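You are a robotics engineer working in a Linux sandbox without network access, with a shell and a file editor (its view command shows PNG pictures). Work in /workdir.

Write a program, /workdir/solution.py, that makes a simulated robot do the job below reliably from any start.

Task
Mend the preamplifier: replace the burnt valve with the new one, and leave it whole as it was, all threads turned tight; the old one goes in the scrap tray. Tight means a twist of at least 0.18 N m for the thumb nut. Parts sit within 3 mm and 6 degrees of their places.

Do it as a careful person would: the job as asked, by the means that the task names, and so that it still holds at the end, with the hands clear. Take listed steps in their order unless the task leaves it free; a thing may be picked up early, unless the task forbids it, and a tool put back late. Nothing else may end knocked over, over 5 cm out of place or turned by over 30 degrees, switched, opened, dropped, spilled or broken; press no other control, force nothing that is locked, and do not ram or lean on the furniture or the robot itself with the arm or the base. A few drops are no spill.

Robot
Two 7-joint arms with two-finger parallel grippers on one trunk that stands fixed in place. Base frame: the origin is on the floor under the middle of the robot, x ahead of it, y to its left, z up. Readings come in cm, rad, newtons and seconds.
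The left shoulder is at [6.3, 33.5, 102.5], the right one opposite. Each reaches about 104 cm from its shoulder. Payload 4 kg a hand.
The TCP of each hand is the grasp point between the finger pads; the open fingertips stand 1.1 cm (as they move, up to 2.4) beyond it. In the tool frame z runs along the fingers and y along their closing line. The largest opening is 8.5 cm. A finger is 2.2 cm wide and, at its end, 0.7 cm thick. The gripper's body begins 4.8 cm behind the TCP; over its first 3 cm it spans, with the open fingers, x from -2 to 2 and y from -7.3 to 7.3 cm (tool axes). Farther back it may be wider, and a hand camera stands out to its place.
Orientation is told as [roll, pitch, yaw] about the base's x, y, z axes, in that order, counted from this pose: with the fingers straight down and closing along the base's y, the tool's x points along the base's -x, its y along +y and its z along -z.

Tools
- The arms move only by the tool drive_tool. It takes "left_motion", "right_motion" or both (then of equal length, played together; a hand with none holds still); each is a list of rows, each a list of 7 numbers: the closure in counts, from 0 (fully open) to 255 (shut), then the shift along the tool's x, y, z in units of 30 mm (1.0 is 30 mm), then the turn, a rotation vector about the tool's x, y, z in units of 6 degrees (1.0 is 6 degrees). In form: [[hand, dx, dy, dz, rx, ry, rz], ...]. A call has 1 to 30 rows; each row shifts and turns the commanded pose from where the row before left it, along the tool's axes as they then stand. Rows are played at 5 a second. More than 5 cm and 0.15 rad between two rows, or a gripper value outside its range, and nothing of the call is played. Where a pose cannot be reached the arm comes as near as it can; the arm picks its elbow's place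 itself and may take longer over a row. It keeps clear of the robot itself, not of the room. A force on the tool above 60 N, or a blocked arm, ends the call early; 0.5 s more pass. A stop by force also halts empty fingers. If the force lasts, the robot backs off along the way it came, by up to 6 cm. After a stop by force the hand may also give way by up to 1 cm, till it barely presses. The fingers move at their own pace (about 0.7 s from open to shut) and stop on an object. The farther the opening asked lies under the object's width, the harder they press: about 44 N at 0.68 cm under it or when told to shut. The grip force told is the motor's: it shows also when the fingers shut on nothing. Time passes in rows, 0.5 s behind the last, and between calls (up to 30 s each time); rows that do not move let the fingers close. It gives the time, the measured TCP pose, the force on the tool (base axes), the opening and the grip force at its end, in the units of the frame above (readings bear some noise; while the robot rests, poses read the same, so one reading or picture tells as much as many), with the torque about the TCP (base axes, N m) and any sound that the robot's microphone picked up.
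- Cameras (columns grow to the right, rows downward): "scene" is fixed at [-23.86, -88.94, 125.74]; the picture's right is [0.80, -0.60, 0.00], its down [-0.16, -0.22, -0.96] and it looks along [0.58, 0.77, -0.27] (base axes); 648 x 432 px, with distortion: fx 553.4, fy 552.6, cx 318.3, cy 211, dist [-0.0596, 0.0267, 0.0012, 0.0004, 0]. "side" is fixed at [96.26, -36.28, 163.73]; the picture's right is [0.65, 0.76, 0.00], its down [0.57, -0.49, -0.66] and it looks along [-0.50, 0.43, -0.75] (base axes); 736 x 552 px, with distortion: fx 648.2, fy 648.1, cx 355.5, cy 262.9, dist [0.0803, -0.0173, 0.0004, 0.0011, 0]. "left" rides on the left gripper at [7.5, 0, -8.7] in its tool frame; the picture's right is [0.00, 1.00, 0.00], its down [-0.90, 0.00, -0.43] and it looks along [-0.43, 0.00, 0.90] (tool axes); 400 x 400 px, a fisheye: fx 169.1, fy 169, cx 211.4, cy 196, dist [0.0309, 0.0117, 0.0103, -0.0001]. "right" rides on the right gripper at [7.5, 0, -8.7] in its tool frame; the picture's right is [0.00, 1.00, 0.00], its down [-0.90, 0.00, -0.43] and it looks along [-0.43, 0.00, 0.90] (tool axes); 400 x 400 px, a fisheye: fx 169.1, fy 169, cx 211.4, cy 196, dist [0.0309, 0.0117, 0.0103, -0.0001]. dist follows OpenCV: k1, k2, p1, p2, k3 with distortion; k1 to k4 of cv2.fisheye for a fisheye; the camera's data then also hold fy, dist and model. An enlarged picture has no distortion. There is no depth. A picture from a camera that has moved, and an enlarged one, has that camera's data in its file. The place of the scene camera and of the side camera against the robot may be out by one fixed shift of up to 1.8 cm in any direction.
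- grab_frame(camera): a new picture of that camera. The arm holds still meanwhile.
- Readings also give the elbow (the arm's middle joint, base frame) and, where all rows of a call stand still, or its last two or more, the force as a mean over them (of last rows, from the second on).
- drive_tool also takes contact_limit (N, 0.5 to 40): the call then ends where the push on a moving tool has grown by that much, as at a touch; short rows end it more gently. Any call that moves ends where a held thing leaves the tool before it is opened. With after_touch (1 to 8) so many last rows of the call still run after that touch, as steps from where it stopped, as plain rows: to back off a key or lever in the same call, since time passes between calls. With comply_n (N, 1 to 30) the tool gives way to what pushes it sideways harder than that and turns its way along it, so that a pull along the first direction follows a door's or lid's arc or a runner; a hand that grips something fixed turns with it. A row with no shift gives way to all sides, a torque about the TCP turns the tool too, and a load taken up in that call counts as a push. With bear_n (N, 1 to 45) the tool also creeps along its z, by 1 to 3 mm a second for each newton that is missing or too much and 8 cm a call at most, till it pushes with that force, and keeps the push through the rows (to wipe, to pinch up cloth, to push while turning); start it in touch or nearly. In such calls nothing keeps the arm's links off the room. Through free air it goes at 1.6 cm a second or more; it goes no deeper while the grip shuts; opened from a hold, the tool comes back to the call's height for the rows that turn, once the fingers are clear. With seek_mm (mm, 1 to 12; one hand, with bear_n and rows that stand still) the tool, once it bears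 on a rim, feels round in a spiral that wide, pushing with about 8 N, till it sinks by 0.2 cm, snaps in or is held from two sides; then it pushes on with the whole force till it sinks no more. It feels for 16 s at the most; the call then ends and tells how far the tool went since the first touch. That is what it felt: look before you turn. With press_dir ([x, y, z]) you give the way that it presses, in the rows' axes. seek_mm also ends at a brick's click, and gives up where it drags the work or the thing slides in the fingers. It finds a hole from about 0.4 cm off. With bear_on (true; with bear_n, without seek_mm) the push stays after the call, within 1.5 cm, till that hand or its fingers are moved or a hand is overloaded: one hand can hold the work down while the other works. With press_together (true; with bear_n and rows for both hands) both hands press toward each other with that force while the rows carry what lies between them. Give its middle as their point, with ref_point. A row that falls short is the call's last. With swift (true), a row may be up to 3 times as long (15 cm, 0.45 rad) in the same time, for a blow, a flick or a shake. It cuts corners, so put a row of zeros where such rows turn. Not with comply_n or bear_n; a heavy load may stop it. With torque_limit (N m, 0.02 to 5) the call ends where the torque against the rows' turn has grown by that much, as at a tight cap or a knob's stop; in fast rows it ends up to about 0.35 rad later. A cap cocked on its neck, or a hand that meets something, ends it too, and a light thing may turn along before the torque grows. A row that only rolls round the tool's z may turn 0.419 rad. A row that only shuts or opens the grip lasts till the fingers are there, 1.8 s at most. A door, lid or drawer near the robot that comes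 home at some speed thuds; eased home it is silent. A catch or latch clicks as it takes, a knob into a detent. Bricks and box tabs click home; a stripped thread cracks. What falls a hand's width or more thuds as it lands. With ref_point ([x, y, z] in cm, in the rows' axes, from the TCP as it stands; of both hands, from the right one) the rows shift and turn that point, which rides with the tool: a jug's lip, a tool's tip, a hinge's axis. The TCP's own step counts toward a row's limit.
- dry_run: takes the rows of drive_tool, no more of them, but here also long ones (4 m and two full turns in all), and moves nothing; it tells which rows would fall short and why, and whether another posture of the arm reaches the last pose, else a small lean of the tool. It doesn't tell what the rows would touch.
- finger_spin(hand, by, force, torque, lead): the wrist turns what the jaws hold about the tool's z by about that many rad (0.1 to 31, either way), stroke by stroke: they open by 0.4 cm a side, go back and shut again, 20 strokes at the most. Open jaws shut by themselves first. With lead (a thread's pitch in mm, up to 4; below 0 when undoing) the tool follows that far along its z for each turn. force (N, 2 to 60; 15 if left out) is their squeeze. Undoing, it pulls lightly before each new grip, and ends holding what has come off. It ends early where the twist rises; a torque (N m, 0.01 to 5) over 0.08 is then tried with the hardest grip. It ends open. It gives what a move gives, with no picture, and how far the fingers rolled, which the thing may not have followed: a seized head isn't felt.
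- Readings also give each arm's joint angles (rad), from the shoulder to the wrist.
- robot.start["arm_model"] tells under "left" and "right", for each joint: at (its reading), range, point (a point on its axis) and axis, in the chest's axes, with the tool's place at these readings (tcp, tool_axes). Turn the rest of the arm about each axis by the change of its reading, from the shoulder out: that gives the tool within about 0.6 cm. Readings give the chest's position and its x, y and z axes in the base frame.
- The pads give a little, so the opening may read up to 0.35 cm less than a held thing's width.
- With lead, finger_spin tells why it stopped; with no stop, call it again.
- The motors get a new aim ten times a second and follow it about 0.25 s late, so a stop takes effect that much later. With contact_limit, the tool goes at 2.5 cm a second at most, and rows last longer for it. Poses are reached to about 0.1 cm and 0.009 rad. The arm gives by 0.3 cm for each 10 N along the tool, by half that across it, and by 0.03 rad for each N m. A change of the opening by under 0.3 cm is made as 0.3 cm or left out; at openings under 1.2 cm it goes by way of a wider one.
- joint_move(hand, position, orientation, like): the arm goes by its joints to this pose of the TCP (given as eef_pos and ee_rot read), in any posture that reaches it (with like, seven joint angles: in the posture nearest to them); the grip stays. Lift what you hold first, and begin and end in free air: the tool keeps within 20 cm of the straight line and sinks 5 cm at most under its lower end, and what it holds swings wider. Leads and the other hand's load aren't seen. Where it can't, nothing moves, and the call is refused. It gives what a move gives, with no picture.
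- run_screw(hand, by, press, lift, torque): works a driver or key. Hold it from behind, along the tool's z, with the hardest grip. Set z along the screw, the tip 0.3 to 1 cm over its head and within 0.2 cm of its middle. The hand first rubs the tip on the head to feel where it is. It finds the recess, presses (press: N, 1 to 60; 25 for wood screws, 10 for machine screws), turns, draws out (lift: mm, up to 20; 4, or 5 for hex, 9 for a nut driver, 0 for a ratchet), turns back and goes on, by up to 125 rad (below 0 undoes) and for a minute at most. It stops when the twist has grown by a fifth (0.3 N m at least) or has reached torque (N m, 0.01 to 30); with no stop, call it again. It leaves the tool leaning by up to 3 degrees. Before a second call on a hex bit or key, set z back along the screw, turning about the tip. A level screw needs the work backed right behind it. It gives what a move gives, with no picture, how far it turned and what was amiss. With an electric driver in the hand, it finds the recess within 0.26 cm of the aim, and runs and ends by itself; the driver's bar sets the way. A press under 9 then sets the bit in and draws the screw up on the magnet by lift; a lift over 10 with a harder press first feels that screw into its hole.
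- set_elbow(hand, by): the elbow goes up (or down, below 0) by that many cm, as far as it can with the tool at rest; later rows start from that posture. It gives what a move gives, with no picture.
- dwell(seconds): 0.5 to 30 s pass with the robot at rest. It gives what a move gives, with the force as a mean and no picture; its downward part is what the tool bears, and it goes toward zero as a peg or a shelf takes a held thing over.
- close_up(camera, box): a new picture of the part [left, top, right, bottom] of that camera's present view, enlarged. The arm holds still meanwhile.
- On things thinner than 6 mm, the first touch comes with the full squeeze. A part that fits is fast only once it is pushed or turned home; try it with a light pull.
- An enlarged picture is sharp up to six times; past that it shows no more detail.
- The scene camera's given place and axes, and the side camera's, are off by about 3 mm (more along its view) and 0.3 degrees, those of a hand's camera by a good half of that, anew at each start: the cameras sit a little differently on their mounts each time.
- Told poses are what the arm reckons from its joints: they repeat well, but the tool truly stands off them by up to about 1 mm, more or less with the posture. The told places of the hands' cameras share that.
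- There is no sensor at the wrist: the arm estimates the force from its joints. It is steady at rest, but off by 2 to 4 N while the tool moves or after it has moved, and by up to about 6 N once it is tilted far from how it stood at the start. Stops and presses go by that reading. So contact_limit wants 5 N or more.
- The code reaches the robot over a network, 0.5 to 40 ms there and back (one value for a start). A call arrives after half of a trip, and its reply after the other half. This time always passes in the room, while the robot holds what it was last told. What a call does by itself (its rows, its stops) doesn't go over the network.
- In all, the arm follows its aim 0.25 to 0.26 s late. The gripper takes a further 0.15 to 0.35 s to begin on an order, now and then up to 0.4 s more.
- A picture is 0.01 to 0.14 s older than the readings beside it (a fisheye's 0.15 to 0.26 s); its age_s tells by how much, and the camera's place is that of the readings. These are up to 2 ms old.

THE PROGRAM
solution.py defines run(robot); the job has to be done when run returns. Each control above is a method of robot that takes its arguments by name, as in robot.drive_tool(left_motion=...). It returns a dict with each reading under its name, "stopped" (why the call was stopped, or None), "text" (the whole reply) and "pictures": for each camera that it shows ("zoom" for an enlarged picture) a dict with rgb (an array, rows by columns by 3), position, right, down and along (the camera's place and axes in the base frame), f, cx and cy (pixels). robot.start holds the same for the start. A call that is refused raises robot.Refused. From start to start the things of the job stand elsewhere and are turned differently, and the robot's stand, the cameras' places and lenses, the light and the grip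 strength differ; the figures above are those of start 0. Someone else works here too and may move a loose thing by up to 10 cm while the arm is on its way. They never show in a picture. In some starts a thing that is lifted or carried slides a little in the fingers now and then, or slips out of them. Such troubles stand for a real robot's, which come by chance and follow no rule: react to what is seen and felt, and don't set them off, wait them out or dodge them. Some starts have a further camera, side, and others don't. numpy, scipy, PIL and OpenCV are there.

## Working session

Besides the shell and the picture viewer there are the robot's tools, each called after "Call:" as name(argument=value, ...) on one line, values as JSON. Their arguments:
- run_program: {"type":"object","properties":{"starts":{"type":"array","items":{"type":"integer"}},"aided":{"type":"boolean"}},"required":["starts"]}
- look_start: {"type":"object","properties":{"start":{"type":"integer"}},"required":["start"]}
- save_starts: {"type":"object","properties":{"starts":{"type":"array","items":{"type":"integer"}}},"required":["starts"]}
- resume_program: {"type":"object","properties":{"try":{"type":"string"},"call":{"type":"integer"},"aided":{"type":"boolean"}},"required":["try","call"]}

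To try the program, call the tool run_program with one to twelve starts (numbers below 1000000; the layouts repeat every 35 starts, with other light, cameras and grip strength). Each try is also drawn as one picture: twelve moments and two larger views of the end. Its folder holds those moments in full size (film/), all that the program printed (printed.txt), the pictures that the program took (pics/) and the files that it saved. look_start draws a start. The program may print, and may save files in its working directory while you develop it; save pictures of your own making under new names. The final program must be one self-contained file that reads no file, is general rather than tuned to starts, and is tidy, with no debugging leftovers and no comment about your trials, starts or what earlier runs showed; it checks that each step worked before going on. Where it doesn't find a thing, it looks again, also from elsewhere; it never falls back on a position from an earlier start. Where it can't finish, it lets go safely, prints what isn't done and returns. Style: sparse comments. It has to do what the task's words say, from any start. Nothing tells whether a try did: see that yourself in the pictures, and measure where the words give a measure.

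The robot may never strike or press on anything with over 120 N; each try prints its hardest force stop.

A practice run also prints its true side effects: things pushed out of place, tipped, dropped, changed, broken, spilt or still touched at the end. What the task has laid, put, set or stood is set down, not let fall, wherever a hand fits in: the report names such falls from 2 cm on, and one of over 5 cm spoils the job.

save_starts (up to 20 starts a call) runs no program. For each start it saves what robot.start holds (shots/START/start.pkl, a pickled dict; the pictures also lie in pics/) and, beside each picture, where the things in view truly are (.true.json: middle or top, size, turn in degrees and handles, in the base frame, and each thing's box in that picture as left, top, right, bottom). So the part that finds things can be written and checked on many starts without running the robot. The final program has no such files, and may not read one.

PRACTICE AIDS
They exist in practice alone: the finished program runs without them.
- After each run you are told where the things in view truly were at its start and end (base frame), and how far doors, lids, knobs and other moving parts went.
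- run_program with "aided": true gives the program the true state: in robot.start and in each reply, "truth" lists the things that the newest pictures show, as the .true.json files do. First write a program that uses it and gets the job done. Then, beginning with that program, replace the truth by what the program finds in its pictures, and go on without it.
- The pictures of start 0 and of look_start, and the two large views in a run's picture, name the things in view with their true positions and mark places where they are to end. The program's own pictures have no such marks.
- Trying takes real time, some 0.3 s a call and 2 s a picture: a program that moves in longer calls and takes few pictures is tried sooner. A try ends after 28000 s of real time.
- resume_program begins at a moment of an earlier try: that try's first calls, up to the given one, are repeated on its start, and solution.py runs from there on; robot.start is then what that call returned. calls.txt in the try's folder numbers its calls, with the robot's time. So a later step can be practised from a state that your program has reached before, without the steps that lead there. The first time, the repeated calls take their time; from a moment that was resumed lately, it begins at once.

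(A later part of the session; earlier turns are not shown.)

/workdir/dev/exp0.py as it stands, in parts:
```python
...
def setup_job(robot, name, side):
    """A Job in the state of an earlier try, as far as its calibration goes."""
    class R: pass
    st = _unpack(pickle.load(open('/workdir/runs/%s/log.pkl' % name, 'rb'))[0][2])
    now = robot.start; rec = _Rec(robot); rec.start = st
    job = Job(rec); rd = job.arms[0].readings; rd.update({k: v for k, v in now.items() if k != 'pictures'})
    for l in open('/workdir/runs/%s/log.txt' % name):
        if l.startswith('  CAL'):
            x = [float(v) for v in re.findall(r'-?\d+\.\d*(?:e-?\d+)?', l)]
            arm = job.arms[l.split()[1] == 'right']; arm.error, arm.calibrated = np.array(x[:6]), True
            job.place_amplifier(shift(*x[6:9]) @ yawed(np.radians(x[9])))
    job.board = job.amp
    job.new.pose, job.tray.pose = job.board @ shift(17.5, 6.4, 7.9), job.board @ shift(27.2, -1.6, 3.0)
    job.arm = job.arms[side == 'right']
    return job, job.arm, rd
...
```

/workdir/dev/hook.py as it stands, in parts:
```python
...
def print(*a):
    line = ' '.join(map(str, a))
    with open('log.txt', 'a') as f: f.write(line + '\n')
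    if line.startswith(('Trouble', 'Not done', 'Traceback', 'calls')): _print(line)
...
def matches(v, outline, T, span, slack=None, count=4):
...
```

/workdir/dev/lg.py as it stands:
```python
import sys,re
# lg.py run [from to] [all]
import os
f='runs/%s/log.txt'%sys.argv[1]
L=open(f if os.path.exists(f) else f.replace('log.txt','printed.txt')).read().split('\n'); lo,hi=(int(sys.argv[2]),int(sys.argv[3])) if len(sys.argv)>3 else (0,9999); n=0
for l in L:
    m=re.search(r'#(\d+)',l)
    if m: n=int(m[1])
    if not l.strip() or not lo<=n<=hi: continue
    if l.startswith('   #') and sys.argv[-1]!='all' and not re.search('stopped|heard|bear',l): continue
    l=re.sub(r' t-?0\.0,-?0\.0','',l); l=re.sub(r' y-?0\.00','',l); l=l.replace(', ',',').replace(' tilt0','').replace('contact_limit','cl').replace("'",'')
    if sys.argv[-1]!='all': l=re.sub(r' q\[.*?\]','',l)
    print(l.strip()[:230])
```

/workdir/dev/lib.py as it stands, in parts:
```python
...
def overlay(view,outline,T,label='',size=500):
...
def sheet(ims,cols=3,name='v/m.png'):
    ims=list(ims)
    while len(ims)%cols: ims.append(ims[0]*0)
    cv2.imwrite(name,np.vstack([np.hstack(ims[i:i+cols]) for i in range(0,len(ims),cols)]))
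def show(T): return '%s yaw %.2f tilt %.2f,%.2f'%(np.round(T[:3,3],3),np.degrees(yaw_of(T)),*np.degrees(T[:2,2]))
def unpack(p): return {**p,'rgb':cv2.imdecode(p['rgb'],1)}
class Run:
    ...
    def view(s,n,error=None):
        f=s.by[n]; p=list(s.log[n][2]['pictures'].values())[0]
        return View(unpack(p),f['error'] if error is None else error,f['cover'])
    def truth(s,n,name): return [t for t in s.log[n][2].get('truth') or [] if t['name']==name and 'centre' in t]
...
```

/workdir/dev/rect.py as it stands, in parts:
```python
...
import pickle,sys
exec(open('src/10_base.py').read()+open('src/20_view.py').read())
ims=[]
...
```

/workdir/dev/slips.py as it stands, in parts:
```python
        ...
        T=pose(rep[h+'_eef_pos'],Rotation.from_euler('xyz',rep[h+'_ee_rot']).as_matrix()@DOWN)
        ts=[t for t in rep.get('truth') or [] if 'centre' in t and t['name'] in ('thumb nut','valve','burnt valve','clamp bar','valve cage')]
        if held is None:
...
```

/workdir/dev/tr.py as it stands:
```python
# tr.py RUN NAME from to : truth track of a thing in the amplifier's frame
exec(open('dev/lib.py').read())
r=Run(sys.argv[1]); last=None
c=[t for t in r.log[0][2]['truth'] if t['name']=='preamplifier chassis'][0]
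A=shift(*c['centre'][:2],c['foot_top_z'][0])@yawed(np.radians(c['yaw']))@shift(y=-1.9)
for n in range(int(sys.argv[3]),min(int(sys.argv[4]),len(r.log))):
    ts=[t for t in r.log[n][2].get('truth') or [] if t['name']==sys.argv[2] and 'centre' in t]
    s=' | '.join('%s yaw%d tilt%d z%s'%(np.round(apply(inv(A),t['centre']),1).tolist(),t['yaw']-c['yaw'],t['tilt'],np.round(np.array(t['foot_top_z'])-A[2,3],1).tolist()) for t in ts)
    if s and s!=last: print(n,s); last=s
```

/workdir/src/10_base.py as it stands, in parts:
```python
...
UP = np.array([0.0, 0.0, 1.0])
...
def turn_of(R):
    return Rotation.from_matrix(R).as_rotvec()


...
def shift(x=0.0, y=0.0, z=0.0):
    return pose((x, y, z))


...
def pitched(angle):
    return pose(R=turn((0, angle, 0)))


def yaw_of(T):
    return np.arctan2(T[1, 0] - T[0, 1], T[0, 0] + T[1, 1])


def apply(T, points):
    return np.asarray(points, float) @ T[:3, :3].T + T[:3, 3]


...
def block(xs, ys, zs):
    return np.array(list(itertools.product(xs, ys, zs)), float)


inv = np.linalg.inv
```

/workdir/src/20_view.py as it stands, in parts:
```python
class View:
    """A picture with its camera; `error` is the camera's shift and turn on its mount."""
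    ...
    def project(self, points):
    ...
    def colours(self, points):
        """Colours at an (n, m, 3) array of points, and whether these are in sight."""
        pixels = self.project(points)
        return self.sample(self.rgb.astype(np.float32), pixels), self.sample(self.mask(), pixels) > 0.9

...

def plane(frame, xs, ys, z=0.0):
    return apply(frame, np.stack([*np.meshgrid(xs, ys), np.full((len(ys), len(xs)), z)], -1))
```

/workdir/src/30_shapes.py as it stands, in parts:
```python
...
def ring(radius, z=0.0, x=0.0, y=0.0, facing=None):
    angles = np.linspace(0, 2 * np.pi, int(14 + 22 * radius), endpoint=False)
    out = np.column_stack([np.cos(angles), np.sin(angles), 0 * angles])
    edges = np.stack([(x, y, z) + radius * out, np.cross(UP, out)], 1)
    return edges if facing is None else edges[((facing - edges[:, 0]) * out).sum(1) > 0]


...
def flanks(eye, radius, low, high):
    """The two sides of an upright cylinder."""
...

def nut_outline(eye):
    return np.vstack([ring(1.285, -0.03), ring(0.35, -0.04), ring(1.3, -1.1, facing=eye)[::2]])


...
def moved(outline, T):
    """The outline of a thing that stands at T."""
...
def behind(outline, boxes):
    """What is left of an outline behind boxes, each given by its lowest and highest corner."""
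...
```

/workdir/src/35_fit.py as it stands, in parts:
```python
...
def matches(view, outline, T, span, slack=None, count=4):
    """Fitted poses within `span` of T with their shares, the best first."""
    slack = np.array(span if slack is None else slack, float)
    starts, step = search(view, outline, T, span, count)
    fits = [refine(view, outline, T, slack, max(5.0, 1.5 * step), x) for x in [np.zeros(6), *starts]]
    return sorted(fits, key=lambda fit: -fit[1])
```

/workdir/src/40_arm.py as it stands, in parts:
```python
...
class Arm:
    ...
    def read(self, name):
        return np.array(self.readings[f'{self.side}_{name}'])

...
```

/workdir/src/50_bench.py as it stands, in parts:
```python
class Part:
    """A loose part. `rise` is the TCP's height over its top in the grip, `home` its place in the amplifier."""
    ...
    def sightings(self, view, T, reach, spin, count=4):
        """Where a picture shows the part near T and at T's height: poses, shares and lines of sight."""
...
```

View /workdir/v/m.png

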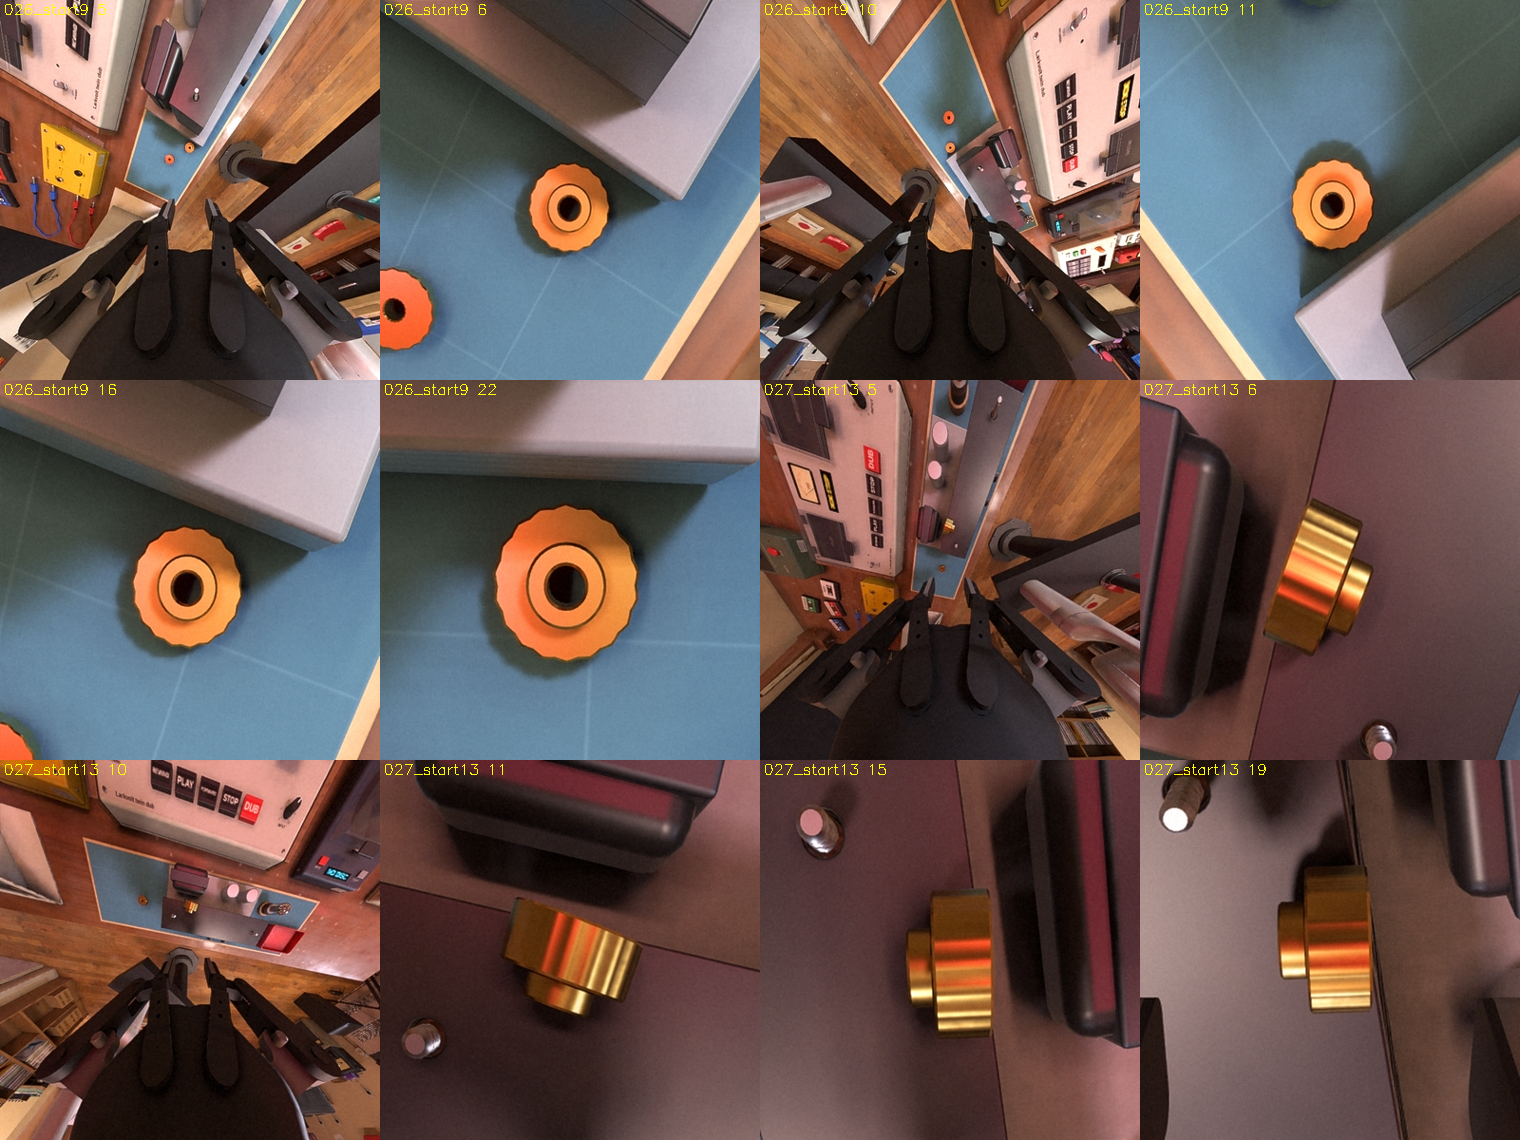

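```bash
cd /workdir && cat > /tmp/a.py <<'E'
exec(open('dev/lib.py').read())
seen={}
for name in ('026_start9','027_start13','020_start12','021_start8'):
    r=Run(name)
    for n,(c,k,rep) in enumerate(r.log):
        if c=='close_up':
            p=rep['pictures']['zoom']; b=k['box']; w=b[2]-b[0]
            if w//15 not in seen: seen[w//15]=(w,b,round(p['f'],1),round(p['cx']),round(p['cy']),p.get('model'),'nominal %.0f'%(169*400/w))
for k in sorted(seen): print(seen[k])
E
python /tmp/a.py
```

```text
(66, [178, 87, 244, 154], 809.9, 202, 605, None, 'nominal 1024')
(81, [176, 0, 257, 80], 347.0, 181, 678, None, 'nominal 835')
(97, [162, 71, 259, 168], 536.8, 204, 489, None, 'nominal 697')
(114, [153, 124, 267, 238], 540.2, 205, 255, None, 'nominal 593')
(123, [149, 112, 272, 235], 486.9, 203, 277, None, 'nominal 550')
(147, [77, 81, 224, 228], 318.5, 372, 322, None, 'nominal 460')
(158, [67, 40, 225, 198], 177.6, 381, 381, None, 'nominal 428')
(166, [143, 71, 309, 238], 309.1, 158, 311, None, 'nominal 407')
(182, [131, 81, 313, 262], 286.9, 172, 263, None, 'nominal 371')
(205, [109, 86, 314, 291], 252.4, 200, 218, None, 'nominal 330')
(219, [104, 6, 323, 225], 93.2, 200, 200, None, 'nominal 309')
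(230, [96, 80, 326, 311], 212.1, 201, 201, None, 'nominal 294')
(267, [78, 49, 345, 316], 152.9, 200, 229, None, 'nominal 253')
(272, [76, 62, 348, 334], 154.4, 198, 195, None, 'nominal 249')
(304, [51, 0, 355, 304], 93.2, 200, 200, None, 'nominal 222')
```

```bash
cd /workdir && python dev/lg.py 021_start7 385 470 | cut -c1-210 | sed 's/stopped=stopped in row \([0-9]*\).*/STOP\1/'; python dev/tr.py 021_start7 valve 398 470 | sed 's/\[-4.5, -\?0.0, 8.1\] yaw0 tilt0 z\[4.2, 12.0\] | //; s/\[-\?0.0, -\?0.0, 8.1\] yaw0 tilt0 z\[4.2, 12.0\] | //' | cut -c1-150
```

```text
fit #389 sight:locate [60.74,-1.21,84.89] y-88.17 share [0.93,0.92,0.63] moved [-0.01,0.05,0.06] | valve err[0.04,-0.01,0.09]
LOC #389 new valve True [60.74,-1.22,84.84] y-88.17 by [-0.14,-0.17,0.0] valve err[0.04,-0.02,0.04]
fit #403 sight_load [54.08,11.53,100.74] y-88.17 t-0.0,-0.1 share [0.92,0.92,0.91] moved [-0.0,-0.06,0.1] t-0.1,-0.0 | valve err[-0.02,-0.07,-0.06]
fit #408 fit_amplifier [53.84,16.09,76.94] y-88.22 share [0.98,0.98,0.43] moved [0.0,-0.05,0.0] y-0.05 | inA [0.04,0.04,0.04] y-0.22
fit #409 sight_target [53.96,11.61,82.24] y-88.22 share [1.0,1.0] moved [-0.01,-0.02,0.0] | inA [4.53,0.0,5.34] y-0.22
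fit #414 sight_load [53.99,11.34,91.05] y-88.22 t0.4,-10.8 share [0.74,0.74,0.74] moved [-0.01,-0.03,-0.1] t-11.2,-0.0 | valve err[0.09,-0.26,-0.05]
#417 l drive n14 {cl: 6.0} p[53.84,11.58,88.43] w2.79 F[2.7,1.8,2.9] STOP8
#418 l drive n9 {cl: 6.0} p[53.85,11.58,88.43] w2.79 F[2.7,1.8,2.6] STOP4
#419 l drive n10 {bear_n: 8,seek_mm: 4} p[53.91,11.54,88.42] w2.79 F[3.4,6.9,8.8]
#420 l drive n9 {cl: 6.0} p[53.83,11.48,88.44] w2.79 F[2.3,4.5,1.8] STOP3
#421 l drive n9 {cl: 6.0} p[53.67,11.4,88.46] w2.79 F[2.1,3.9,1.1] STOP3
fit #426 sight_load [53.92,11.59,90.89] y-88.17 t-0.1,-0.8 share [0.86,0.86,0.86] moved [0.02,0.02,0.05] t-0.6,0.0 | valve err[0.02,0.39,-0.31] tilt11
#430 l drive n14 {cl: 6.0} p[53.93,11.53,88.43] w2.79 F[2.3,3.4,2.9] STOP8
#431 l drive n9 {cl: 6.0} p[53.97,11.54,88.43] w2.79 F[2.5,3.1,2.9] STOP3
#432 l drive n10 {bear_n: 8,seek_mm: 4} p[53.91,11.69,88.4] w2.79 F[1.4,2.6,9.2]
#433 l drive n9 {cl: 6.0} p[53.91,11.78,88.39] w2.79 F[1.9,3.1,2.1] STOP4
#434 l drive n9 {cl: 6.0} p[53.92,11.77,88.39] w2.79 F[2.4,2.6,1.2] STOP3
Trouble: the new valve does not go into its place.
fit #440 sight_load [54.0,11.76,100.75] y-88.65 t-0.1,11.4 share [0.92,0.88,0.86] moved [0.03,0.03,0.1] t11.2,-0.0 | valve err[0.0,0.76,-0.45] tilt12
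fit #445 fit_amplifier [53.86,16.09,76.94] y-88.18 share [0.97,0.97,0.47] moved [0.01,0.02,0.0] y0.04 | inA [0.05,0.06,0.04] y-0.18
fit #446 sight_target [53.98,11.6,82.24] y-88.18 share [1.0,1.0] moved [-0.01,-0.02,0.0] | inA [4.53,0.02,5.34] y-0.18
fit #452 sight_load [53.92,11.57,91.0] y-88.68 t-0.1,-0.4 share [0.77,0.75,0.75] moved [-0.02,0.01,-0.01] t-0.1,-0.0 | valve err[0.02,-0.03,-0.1] tilt1
#454 l drive n14 {cl: 6.0} p[53.93,11.56,87.41] w2.79 F[-0.7,3.1,4.1] STOP14
#455 l drive n10 {bear_n: 28} p[53.91,11.56,87.27] w2.79 F[-8.7,6.3,27.4] heard=snap
fit #463 sight:locate [53.99,11.58,88.79] y-88.18 share [0.83,0.83,0.51] moved [0.01,-0.02,-0.15] | valve err[-0.01,-0.02,-0.11]
fit #469 sight:locate [53.97,11.6,88.88] y-88.18 share [0.82,0.82,0.64] moved [-0.02,-0.02,-0.05] | valve err[-0.03,0.0,-0.02]
LOC #469 new valve True [53.97,11.58,88.94] y-88.18 by [-0.03,-0.01,0.0] valve err[-0.03,-0.02,0.04]
Done: plug in the new valve.
398 [-4.5, 0.1, 8.1] yaw0 tilt0 z[4.2, 12.0] | [17.6, 6.4, 20.0] yaw0 tilt0 z[16.1, 23.9]
399 [-4.5, 0.1, 8.1] yaw0 tilt0 z[4.2, 12.0] | [17.6, 6.4, 20.2] yaw0 tilt0 z[16.3, 24.1]
400 [-4.5, 0.1, 8.1] yaw0 tilt0 z[4.2, 12.0] | [4.5, 0.0, 20.1] yaw0 tilt0 z[16.2, 24.0]
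401 [-4.5, 0.1, 8.1] yaw0 tilt0 z[4.2, 12.0] | [4.5, 0.1, 20.0] yaw0 tilt0 z[16.1, 23.9]
404 [-4.5, 0.1, 8.1] yaw0 tilt0 z[4.2, 12.0] | [4.4, 0.0, 20.2] yaw0 tilt0 z[16.3, 24.1]
405 [-4.5, 0.1, 8.1] yaw0 tilt0 z[4.2, 12.0] | [-1.5, 0.1, 20.2] yaw0 tilt0 z[16.3, 24.1]
410 [-4.5, 0.1, 8.1] yaw0 tilt0 z[4.2, 12.0] | [4.4, 0.0, 20.2] yaw0 tilt0 z[16.2, 24.1]
411 [-4.5, 0.1, 8.1] yaw0 tilt0 z[4.2, 12.0] | [4.5, -0.1, 10.2] yaw0 tilt0 z[6.3, 14.1]
413 [-4.5, 0.1, 8.1] yaw0 tilt0 z[4.2, 12.0] | [4.5, -0.1, 10.3] yaw0 tilt0 z[6.4, 14.2]
415 [-4.5, 0.1, 8.1] yaw0 tilt0 z[4.2, 12.0] | [5.0, -0.1, 10.1] yaw-1 tilt11 z[6.0, 14.3]
416 [-4.5, 0.1, 8.1] yaw0 tilt0 z[4.2, 12.0] | [5.0, -0.1, 10.2] yaw-1 tilt11 z[6.0, 14.3]
417 [-4.5, 0.1, 8.1] yaw0 tilt0 z[4.2, 12.0] | [4.9, -0.1, 9.3] yaw-1 tilt11 z[5.1, 13.4]
418 [-4.5, 0.1, 8.1] yaw0 tilt0 z[4.2, 12.0] | [4.9, -0.1, 9.2] yaw-1 tilt11 z[5.1, 13.4]
419 [-4.5, 0.1, 8.1] yaw0 tilt0 z[4.2, 12.0] | [4.9, 0.0, 9.3] yaw-2 tilt11 z[5.1, 13.4]
420 [-4.5, 0.1, 8.1] yaw0 tilt0 z[4.2, 12.0] | [5.0, -0.1, 9.3] yaw-1 tilt11 z[5.1, 13.4]
421 [-4.5, 0.1, 8.1] yaw0 tilt0 z[4.2, 12.0] | [5.1, -0.3, 9.3] yaw-1 tilt11 z[5.1, 13.4]
422 [-4.5, 0.1, 8.1] yaw0 tilt0 z[4.2, 12.0] | [5.1, -0.3, 10.2] yaw-1 tilt11 z[6.0, 14.3]
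423 [-4.5, 0.1, 8.1] yaw0 tilt0 z[4.2, 12.0] | [5.0, -0.1, 10.2] yaw-1 tilt12 z[6.1, 14.3]
424 [-4.5, 0.1, 8.1] yaw0 tilt0 z[4.2, 12.0] | [4.9, -0.1, 10.2] yaw0 tilt11 z[6.0, 14.3]
427 [-4.5, 0.1, 8.1] yaw0 tilt0 z[4.2, 12.0] | [5.0, 0.0, 10.2] yaw0 tilt12 z[6.1, 14.4]
428 [-4.5, 0.1, 8.1] yaw0 tilt0 z[4.2, 12.0] | [5.0, -0.1, 10.2] yaw0 tilt12 z[6.0, 14.3]
429 [-4.5, 0.1, 8.1] yaw0 tilt0 z[4.2, 12.0] | [5.0, -0.1, 10.2] yaw0 tilt12 z[6.1, 14.4]
430 [-4.5, 0.1, 8.1] yaw0 tilt0 z[4.2, 12.0] | [5.0, 0.0, 9.3] yaw0 tilt12 z[5.1, 13.4]
432 [-4.5, 0.1, 8.1] yaw0 tilt0 z[4.2, 12.0] | [4.8, -0.1, 9.2] yaw-2 tilt12 z[5.1, 13.4]
433 [-4.5, 0.1, 8.1] yaw0 tilt0 z[4.2, 12.0] | [4.7, -0.1, 9.2] yaw-1 tilt12 z[5.1, 13.4]
435 [-4.5, 0.1, 8.1] yaw0 tilt0 z[4.2, 12.0] | [4.8, -0.2, 10.2] yaw-1 tilt12 z[6.1, 14.4]
436 [-4.5, 0.1, 8.1] yaw0 tilt0 z[4.2, 12.0] | [4.8, -0.1, 10.2] yaw-1 tilt12 z[6.1, 14.4]
437 [-4.5, 0.1, 8.1] yaw0 tilt0 z[4.2, 12.0] | [4.7, -0.1, 20.2] yaw-1 tilt12 z[16.0, 24.3]
438 [-4.5, 0.1, 8.1] yaw0 tilt0 z[4.2, 12.0] | [5.1, 0.0, 20.2] yaw-1 tilt12 z[16.0, 24.3]
441 [-4.5, 0.1, 8.1] yaw0 tilt0 z[4.2, 12.0] | [5.1, 0.0, 20.4] yaw-1 tilt12 z[16.3, 24.5]
442 [-4.5, 0.1, 8.1] yaw0 tilt0 z[4.2, 12.0] | [-1.4, -0.1, 20.4] yaw-1 tilt1 z[16.5, 24.3]
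443 [-4.5, 0.1, 8.1] yaw0 tilt0 z[4.2, 12.0] | [-1.4, 0.1, 20.1] yaw-1 tilt1 z[16.2, 24.0]
444 [-4.5, 0.1, 8.1] yaw0 tilt0 z[4.2, 12.0] | [-1.4, 0.1, 20.2] yaw-1 tilt1 z[16.3, 24.1]
448 [-4.5, 0.1, 8.1] yaw0 tilt0 z[4.2, 12.0] | [4.4, -0.1, 20.2] yaw-1 tilt1 z[16.3, 24.2]
449 [-4.5, 0.1, 8.1] yaw0 tilt0 z[4.2, 12.0] | [4.5, -0.1, 10.2] yaw-1 tilt1 z[6.3, 14.2]
450 [-4.5, 0.1, 8.1] yaw0 tilt0 z[4.2, 12.0] | [4.5, -0.1, 10.3] yaw-1 tilt1 z[6.4, 14.3]
451 [-4.5, 0.1, 8.1] yaw0 tilt0 z[4.2, 12.0] | [4.5, -0.1, 10.3] yaw-1 tilt1 z[6.4, 14.2]
453 [-4.5, 0.1, 8.1] yaw0 tilt0 z[4.2, 12.0] | [4.5, 0.0, 10.3] yaw-1 tilt1 z[6.4, 14.2]
454 [-4.5, 0.1, 8.1] yaw0 tilt0 z[4.2, 12.0] | [4.5, 0.0, 8.2] yaw-1 tilt1 z[4.3, 12.1]
455 [-4.5, 0.1, 8.1] yaw0 tilt0 z[4.2, 12.0] | [4.5, 0.0, 8.1] yaw-1 tilt0 z[4.2, 12.0]
```

```bash
cd /workdir && cat > /tmp/a.py <<'E'
exec(open('dev/lib.py').read())
r=Run('021_start7'); ims=[]
ih=r.by[414]['in_hand']
for n in (403,414,426,452):
    f=r.by[n]; v=r.view(n); out=moved(valve_outline,ih)
    m=matches(v,out,f['tool'],(1,0.15,1,0,0.2,0),(0.08,0.12,0.4,0.004,0.08,0.004))
    print(n,['%.2f %s'%(s,show(inv(f['tool'])@T)) for T,s in m])
    ims+= [overlay(v,out,f['tool'],'%d true'%n,400),overlay(v,out,m[0][0],'%d best'%n,400)]
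sheet(ims,4)
E
python /tmp/a.py
```

```text
403 ['0.92 [-0.004  0.     0.008] yaw -0.00 tilt 0.01,-0.02', '0.91 [-0.005 -0.     0.01 ] yaw -0.00 tilt 0.01,-0.02', '0.91 [-0.005 -0.     0.01 ] yaw -0.00 tilt 0.01,-0.02', '0.91 [-0.004 -0.     0.026] yaw -0.00 tilt -0.10,-0.01', '0.82 [-0.019  0.005 -0.081] yaw -0.00 tilt -11.10,0.02']
414 ['0.74 [-0.014 -0.027 -0.097] yaw 0.00 tilt -11.15,-0.03', '0.74 [-0.013 -0.029 -0.093] yaw 0.00 tilt -11.20,-0.01', '0.74 [ 0.003 -0.039 -0.056] yaw 0.00 tilt 0.21,-0.00', '0.72 [-0.    -0.034 -0.02 ] yaw 0.00 tilt 0.06,-0.03', '0.72 [-0.001 -0.034 -0.019] yaw 0.00 tilt 0.06,-0.03']
426 ['0.86 [-0.016 -0.011 -0.036] yaw -0.00 tilt -11.50,0.00', '0.86 [-0.017 -0.01  -0.033] yaw -0.00 tilt -11.51,-0.00', '0.83 [ 0.    -0.02  -0.002] yaw 0.00 tilt -0.01,-0.01', '0.83 [ 0.    -0.02  -0.002] yaw 0.00 tilt -0.01,-0.01', '0.75 [-0.03  -0.014 -0.098] yaw -0.00 tilt -11.10,0.01']
452 ['0.75 [-0.01   0.029 -0.028] yaw -0.00 tilt -0.07,-0.01', '0.74 [-0.01   0.032  0.003] yaw -0.00 tilt -0.26,-0.02', '0.74 [-0.01   0.032  0.003] yaw -0.00 tilt -0.26,-0.02', '0.73 [-0.021  0.032 -0.122] yaw -0.00 tilt -11.29,0.01', '0.72 [-0.023  0.033 -0.126] yaw -0.00 tilt -11.27,0.01']
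```

View /workdir/v/m.png

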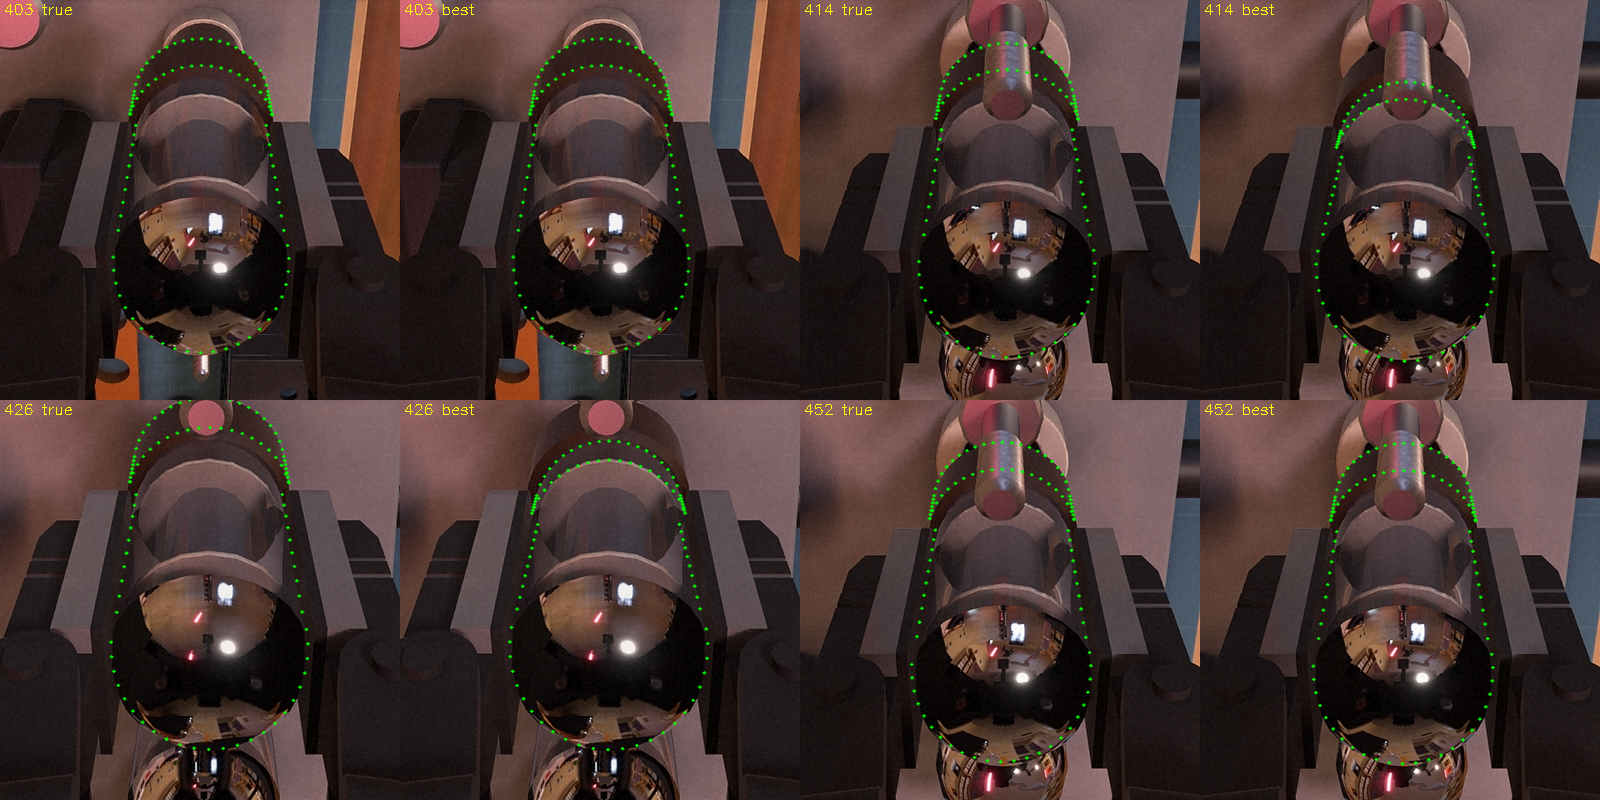

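```bash
cd /workdir && cat > /tmp/a.py <<'E'
exec(open('dev/lib.py').read())
ims=[]
for d in sorted(glob.glob('runs/020*')+glob.glob('runs/021*')):
    r=Run(d[5:]); rows=[]
    for f in r.fits:
        if f['who'].startswith(('calibrate','sight:')) and f['share']>0.75:
            ts=[t for t in r.truth(f['n'],'thumb nut') if np.linalg.norm(f['F'][:3,3]-t['centre']-UP*.8)<.5]
            if not ts: continue
            v=r.view(f['n']); a=np.linspace(0,6.28,24)
            pts=apply(f['F'],np.stack([np.stack([q*np.cos(a),q*np.sin(a),0*a],-1) for q in (.6,.85,1.1)]))
            c=np.median(v.colours(pts)[0].reshape(-1,3),0); rows.append(c)
    rows=np.array(rows); R,G,B=rows.T
    s=(R-B)/(R+15); h=(G-B)/(R-B+1)
    print(d[5:],len(rows),'R',np.percentile(R,(0,50,100)).round(),'sat',np.percentile(s,(0,5,50,100)).round(2),'hue',np.percentile(h,(0,5,50,100)).round(2))
    ims.append(np.repeat(np.repeat(np.resize(rows[np.argsort(s)],(70,3))[None],20,0),14,1))
cv2.imwrite('v/m.png',np.vstack(ims)[...,::-1])
E
python /tmp/a.py
```

```text
020_start0 57 R [ 70. 200. 255.] sat [0.02 0.36 0.74 0.83] hue [0.16 0.27 0.36 0.98]
020_start12 55 R [ 99. 243. 255.] sat [0.06 0.27 0.6  0.78] hue [0.24 0.29 0.42 0.97]
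020_start18 56 R [ 76. 173. 255.] sat [0.   0.39 0.73 0.79] hue [0.17 0.2  0.36 0.71]
020_start25 48 R [ 56. 164. 253.] sat [0.01 0.27 0.76 0.79] hue [0.17 0.26 0.33 0.94]
020_start3 46 R [ 69. 210. 253.] sat [-0.01  0.26  0.69  0.79] hue [-2.47  0.29  0.45  1.12]
020_start32 61 R [ 83. 200. 254.] sat [-0.02  0.16  0.69  0.8 ] hue [-0.02  0.28  0.39  1.23]
021_start1 102 R [107. 208. 255.] sat [0.01 0.53 0.73 0.77] hue [0.16 0.31 0.4  0.95]
021_start10 55 R [ 78. 186. 255.] sat [0.   0.51 0.71 0.81] hue [-0.06  0.26  0.4   0.92]
021_start11 59 R [ 65. 175. 255.] sat [-0.    0.28  0.75  0.83] hue [-0.03  0.27  0.37  1.15]
021_start13 22 R [ 92. 203. 255.] sat [-0.    0.39  0.73  0.77] hue [-0.32  0.17  0.35  0.77]
021_start14 56 R [ 70. 231. 255.] sat [-0.03  0.24  0.62  0.81] hue [0.17 0.23 0.38 1.02]
021_start2 56 R [ 74. 152. 252.] sat [-0.02  0.43  0.75  0.78] hue [0.14 0.23 0.35 1.5 ]
021_start4 59 R [ 80. 176. 255.] sat [-0.04  0.28  0.72  0.8 ] hue [0.17 0.27 0.37 0.97]
021_start5 53 R [ 73. 130. 255.] sat [0.   0.69 0.77 0.79] hue [0.11 0.26 0.31 0.55]
021_start6 53 R [ 93. 150. 255.] sat [0.12 0.49 0.73 0.78] hue [0.15 0.24 0.36 1.04]
021_start7 64 R [ 71. 131. 254.] sat [0.02 0.63 0.74 0.78] hue [0.16 0.26 0.34 0.78]
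021_start8 110 R [ 81. 207. 254.] sat [-0.    0.61  0.73  0.82] hue [ 0.18  0.29  0.41 42.11]
021_start9 35 R [ 68. 224. 255.] sat [-0.05 -0.    0.69  0.77] hue [-0.14 -0.06  0.43  1.07][ WARN:0@5.950] global loadsave.cpp:1063 imwrite_ Unsupported depth image for selected encoder is fallbacked to CV_8U.
```

```bash
cd /workdir && cp -r src src_v2 && python - <<'E'
def sub(p, pairs):
    s=open(p).read()
    for a,b in pairs:
        assert s.count(a)==1,(p,a,s.count(a))
        s=s.replace(a,b)
    open(p,'w').write(s)
sub('src/20_view.py',[("def plane(frame","""def brassiness(rgb):
    r, g, b = np.moveaxis(rgb, -1, 0)
    return np.clip(((r - b) / (r + 15) - 0.35) / 0.2, 0, 1) * (g - b > 0.12 * (r - b))


def plane(frame""")])
sub('src/30_shapes.py',[("""def nut_outline(eye):
    return np.vstack([ring(1.285, -0.03), ring(0.35, -0.04), ring(1.3, -1.1, facing=eye)[::2]])
""","""def cylinder(eye, radius, low, high):
    rims = [ring(radius, z, facing=None if whole else eye) for z, whole in ((high, eye[2] > high), (low, eye[2] < low))]
    return np.vstack([*rims, flanks(eye, radius, low, high)])


def nut_outline(eye):
    if eye[2] > np.hypot(*eye[:2]):
        return np.vstack([ring(1.285, -0.03), ring(0.35, -0.04), ring(1.3, -1.1, facing=eye)[::2]])
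    collar = behind(lambda eye: cylinder(eye, 0.68, -1.6, -1.1), [((-1.2, -1.2, -1.1), (1.2, 1.2, 0))])(eye)
    holes = [ring(0.35, z) for z, in_sight in ((0, eye[2] > 3), (-1.6, eye[2] < -4)) if in_sight]
    return np.vstack([cylinder(eye, 1.285, -1.08, -0.03), collar, *holes])
""")])
sub('src/35_fit.py',[("""    return sorted(fits, key=lambda fit: -fit[1])
""","""
    def merit(fit):
        change = inv(T) @ fit[0]
        surprise = np.sum((np.r_[change[:3, 3], turn_of(change[:3, :3])] / np.maximum(slack, 1e-3)) ** 2)
        return fit[1] - min(0.02 * surprise, 0.15)

    return sorted(fits, key=merit, reverse=True)
""")])
E
cat > /tmp/a.py <<'E'
exec(open('dev/lib.py').read())
class P: outline=staticmethod(nut_outline)
corners=np.vstack([block((-1.25,1.25),(-1.25,1.25),(-1.1,0)),block((-.68,.68),(-.68,.68),[-1.6])])
ims=[]
for name,src,p,floor in (('026_start9','021_start9',(56.2,16.9),76.9),('026_start9','021_start9',(59.5,22.7),76.9),('027_start13','021_start13',(47.2,54.0),89.85)):
    r=Run(name); err=[f['error'] for f in Run(src).fits if f['who'].startswith('sight')][-1]
    for n,(c,k,rep) in enumerate(r.log):
        if c=='close_up' and k['box'][2]-k['box'][0]<100:
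            v=View(unpack(rep['pictures']['zoom']),err); res=[]; t0=time.time()
            px=v.project(np.array([*p,floor+1]))
            if not (20<px).all() or not (px<380).all(): continue
            for tilt in (0,.77,np.pi/2,np.pi):
                T=pitched(tilt); T=shift(p[0]+.5,p[1]-.4,floor-apply(T,corners)[:,2].min())@T
                F,s,_=next(Part.sightings(P,v,T,2,np.pi*(0<tilt<3),8)); res.append((s*len(nut_outline(apply(inv(F),v.eye)))**.5,s,tilt,F))
            print(name,n,' '.join('%.1f(%.2f)'%x[:2] for x in res),'%.1fs'%(time.time()-t0))
            b=max(res,key=lambda x:x[0]); ims.append(overlay(v,nut_outline,b[3],'%d tilt %.2f'%(n,b[2]),380)); print('   ',np.round(apply(b[3],(0,0,-.8)),2),round(np.degrees(yaw_of(b[3]))))
sheet(ims,4)
E
python /tmp/a.py
```

```text
026_start9 6 7.8(0.98) 5.6(0.55) 3.9(0.43) 9.2(0.97) 1.1s
    [56.18 16.94 77.7 ] -90
026_start9 11 7.7(0.97) 5.8(0.57) 4.8(0.47) 9.2(0.97) 1.1s
    [56.25 16.87 77.7 ] -90
026_start9 16 7.2(0.90) 4.1(0.48) 3.4(0.38) 8.9(0.94) 1.1s
    [56.2  16.94 77.7 ] -90
026_start9 22 6.9(0.87) 3.8(0.44) 3.0(0.36) 9.0(0.94) 1.1s
    [56.22 16.95 77.7 ] -90
027_start13 6 3.6(0.46) 4.5(0.46) 7.7(0.92) 4.0(0.42) 1.2s
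    [47.17 54.03 91.1 ] 39
027_start13 11 4.0(0.51) 5.2(0.54) 7.7(0.92) 4.3(0.45) 1.2s
    [47.19 53.93 91.1 ] 39
027_start13 15 3.8(0.48) 4.8(0.50) 7.9(0.94) 4.3(0.45) 1.1s
    [47.26 53.92 91.1 ] 39
027_start13 19 3.1(0.36) 4.2(0.40) 6.5(0.68) 4.6(0.39) 1.3s
    [47.23 54.1  91.1 ] 44
027_start13 23 3.8(0.44) 4.7(0.46) 8.4(0.82) 4.9(0.42) 1.2s
    [47.24 54.01 91.1 ] 36
027_start13 27 3.7(0.44) 3.4(0.39) 7.5(0.89) 4.4(0.37) 1.1s
    [47.24 54.   91.1 ] 38
```

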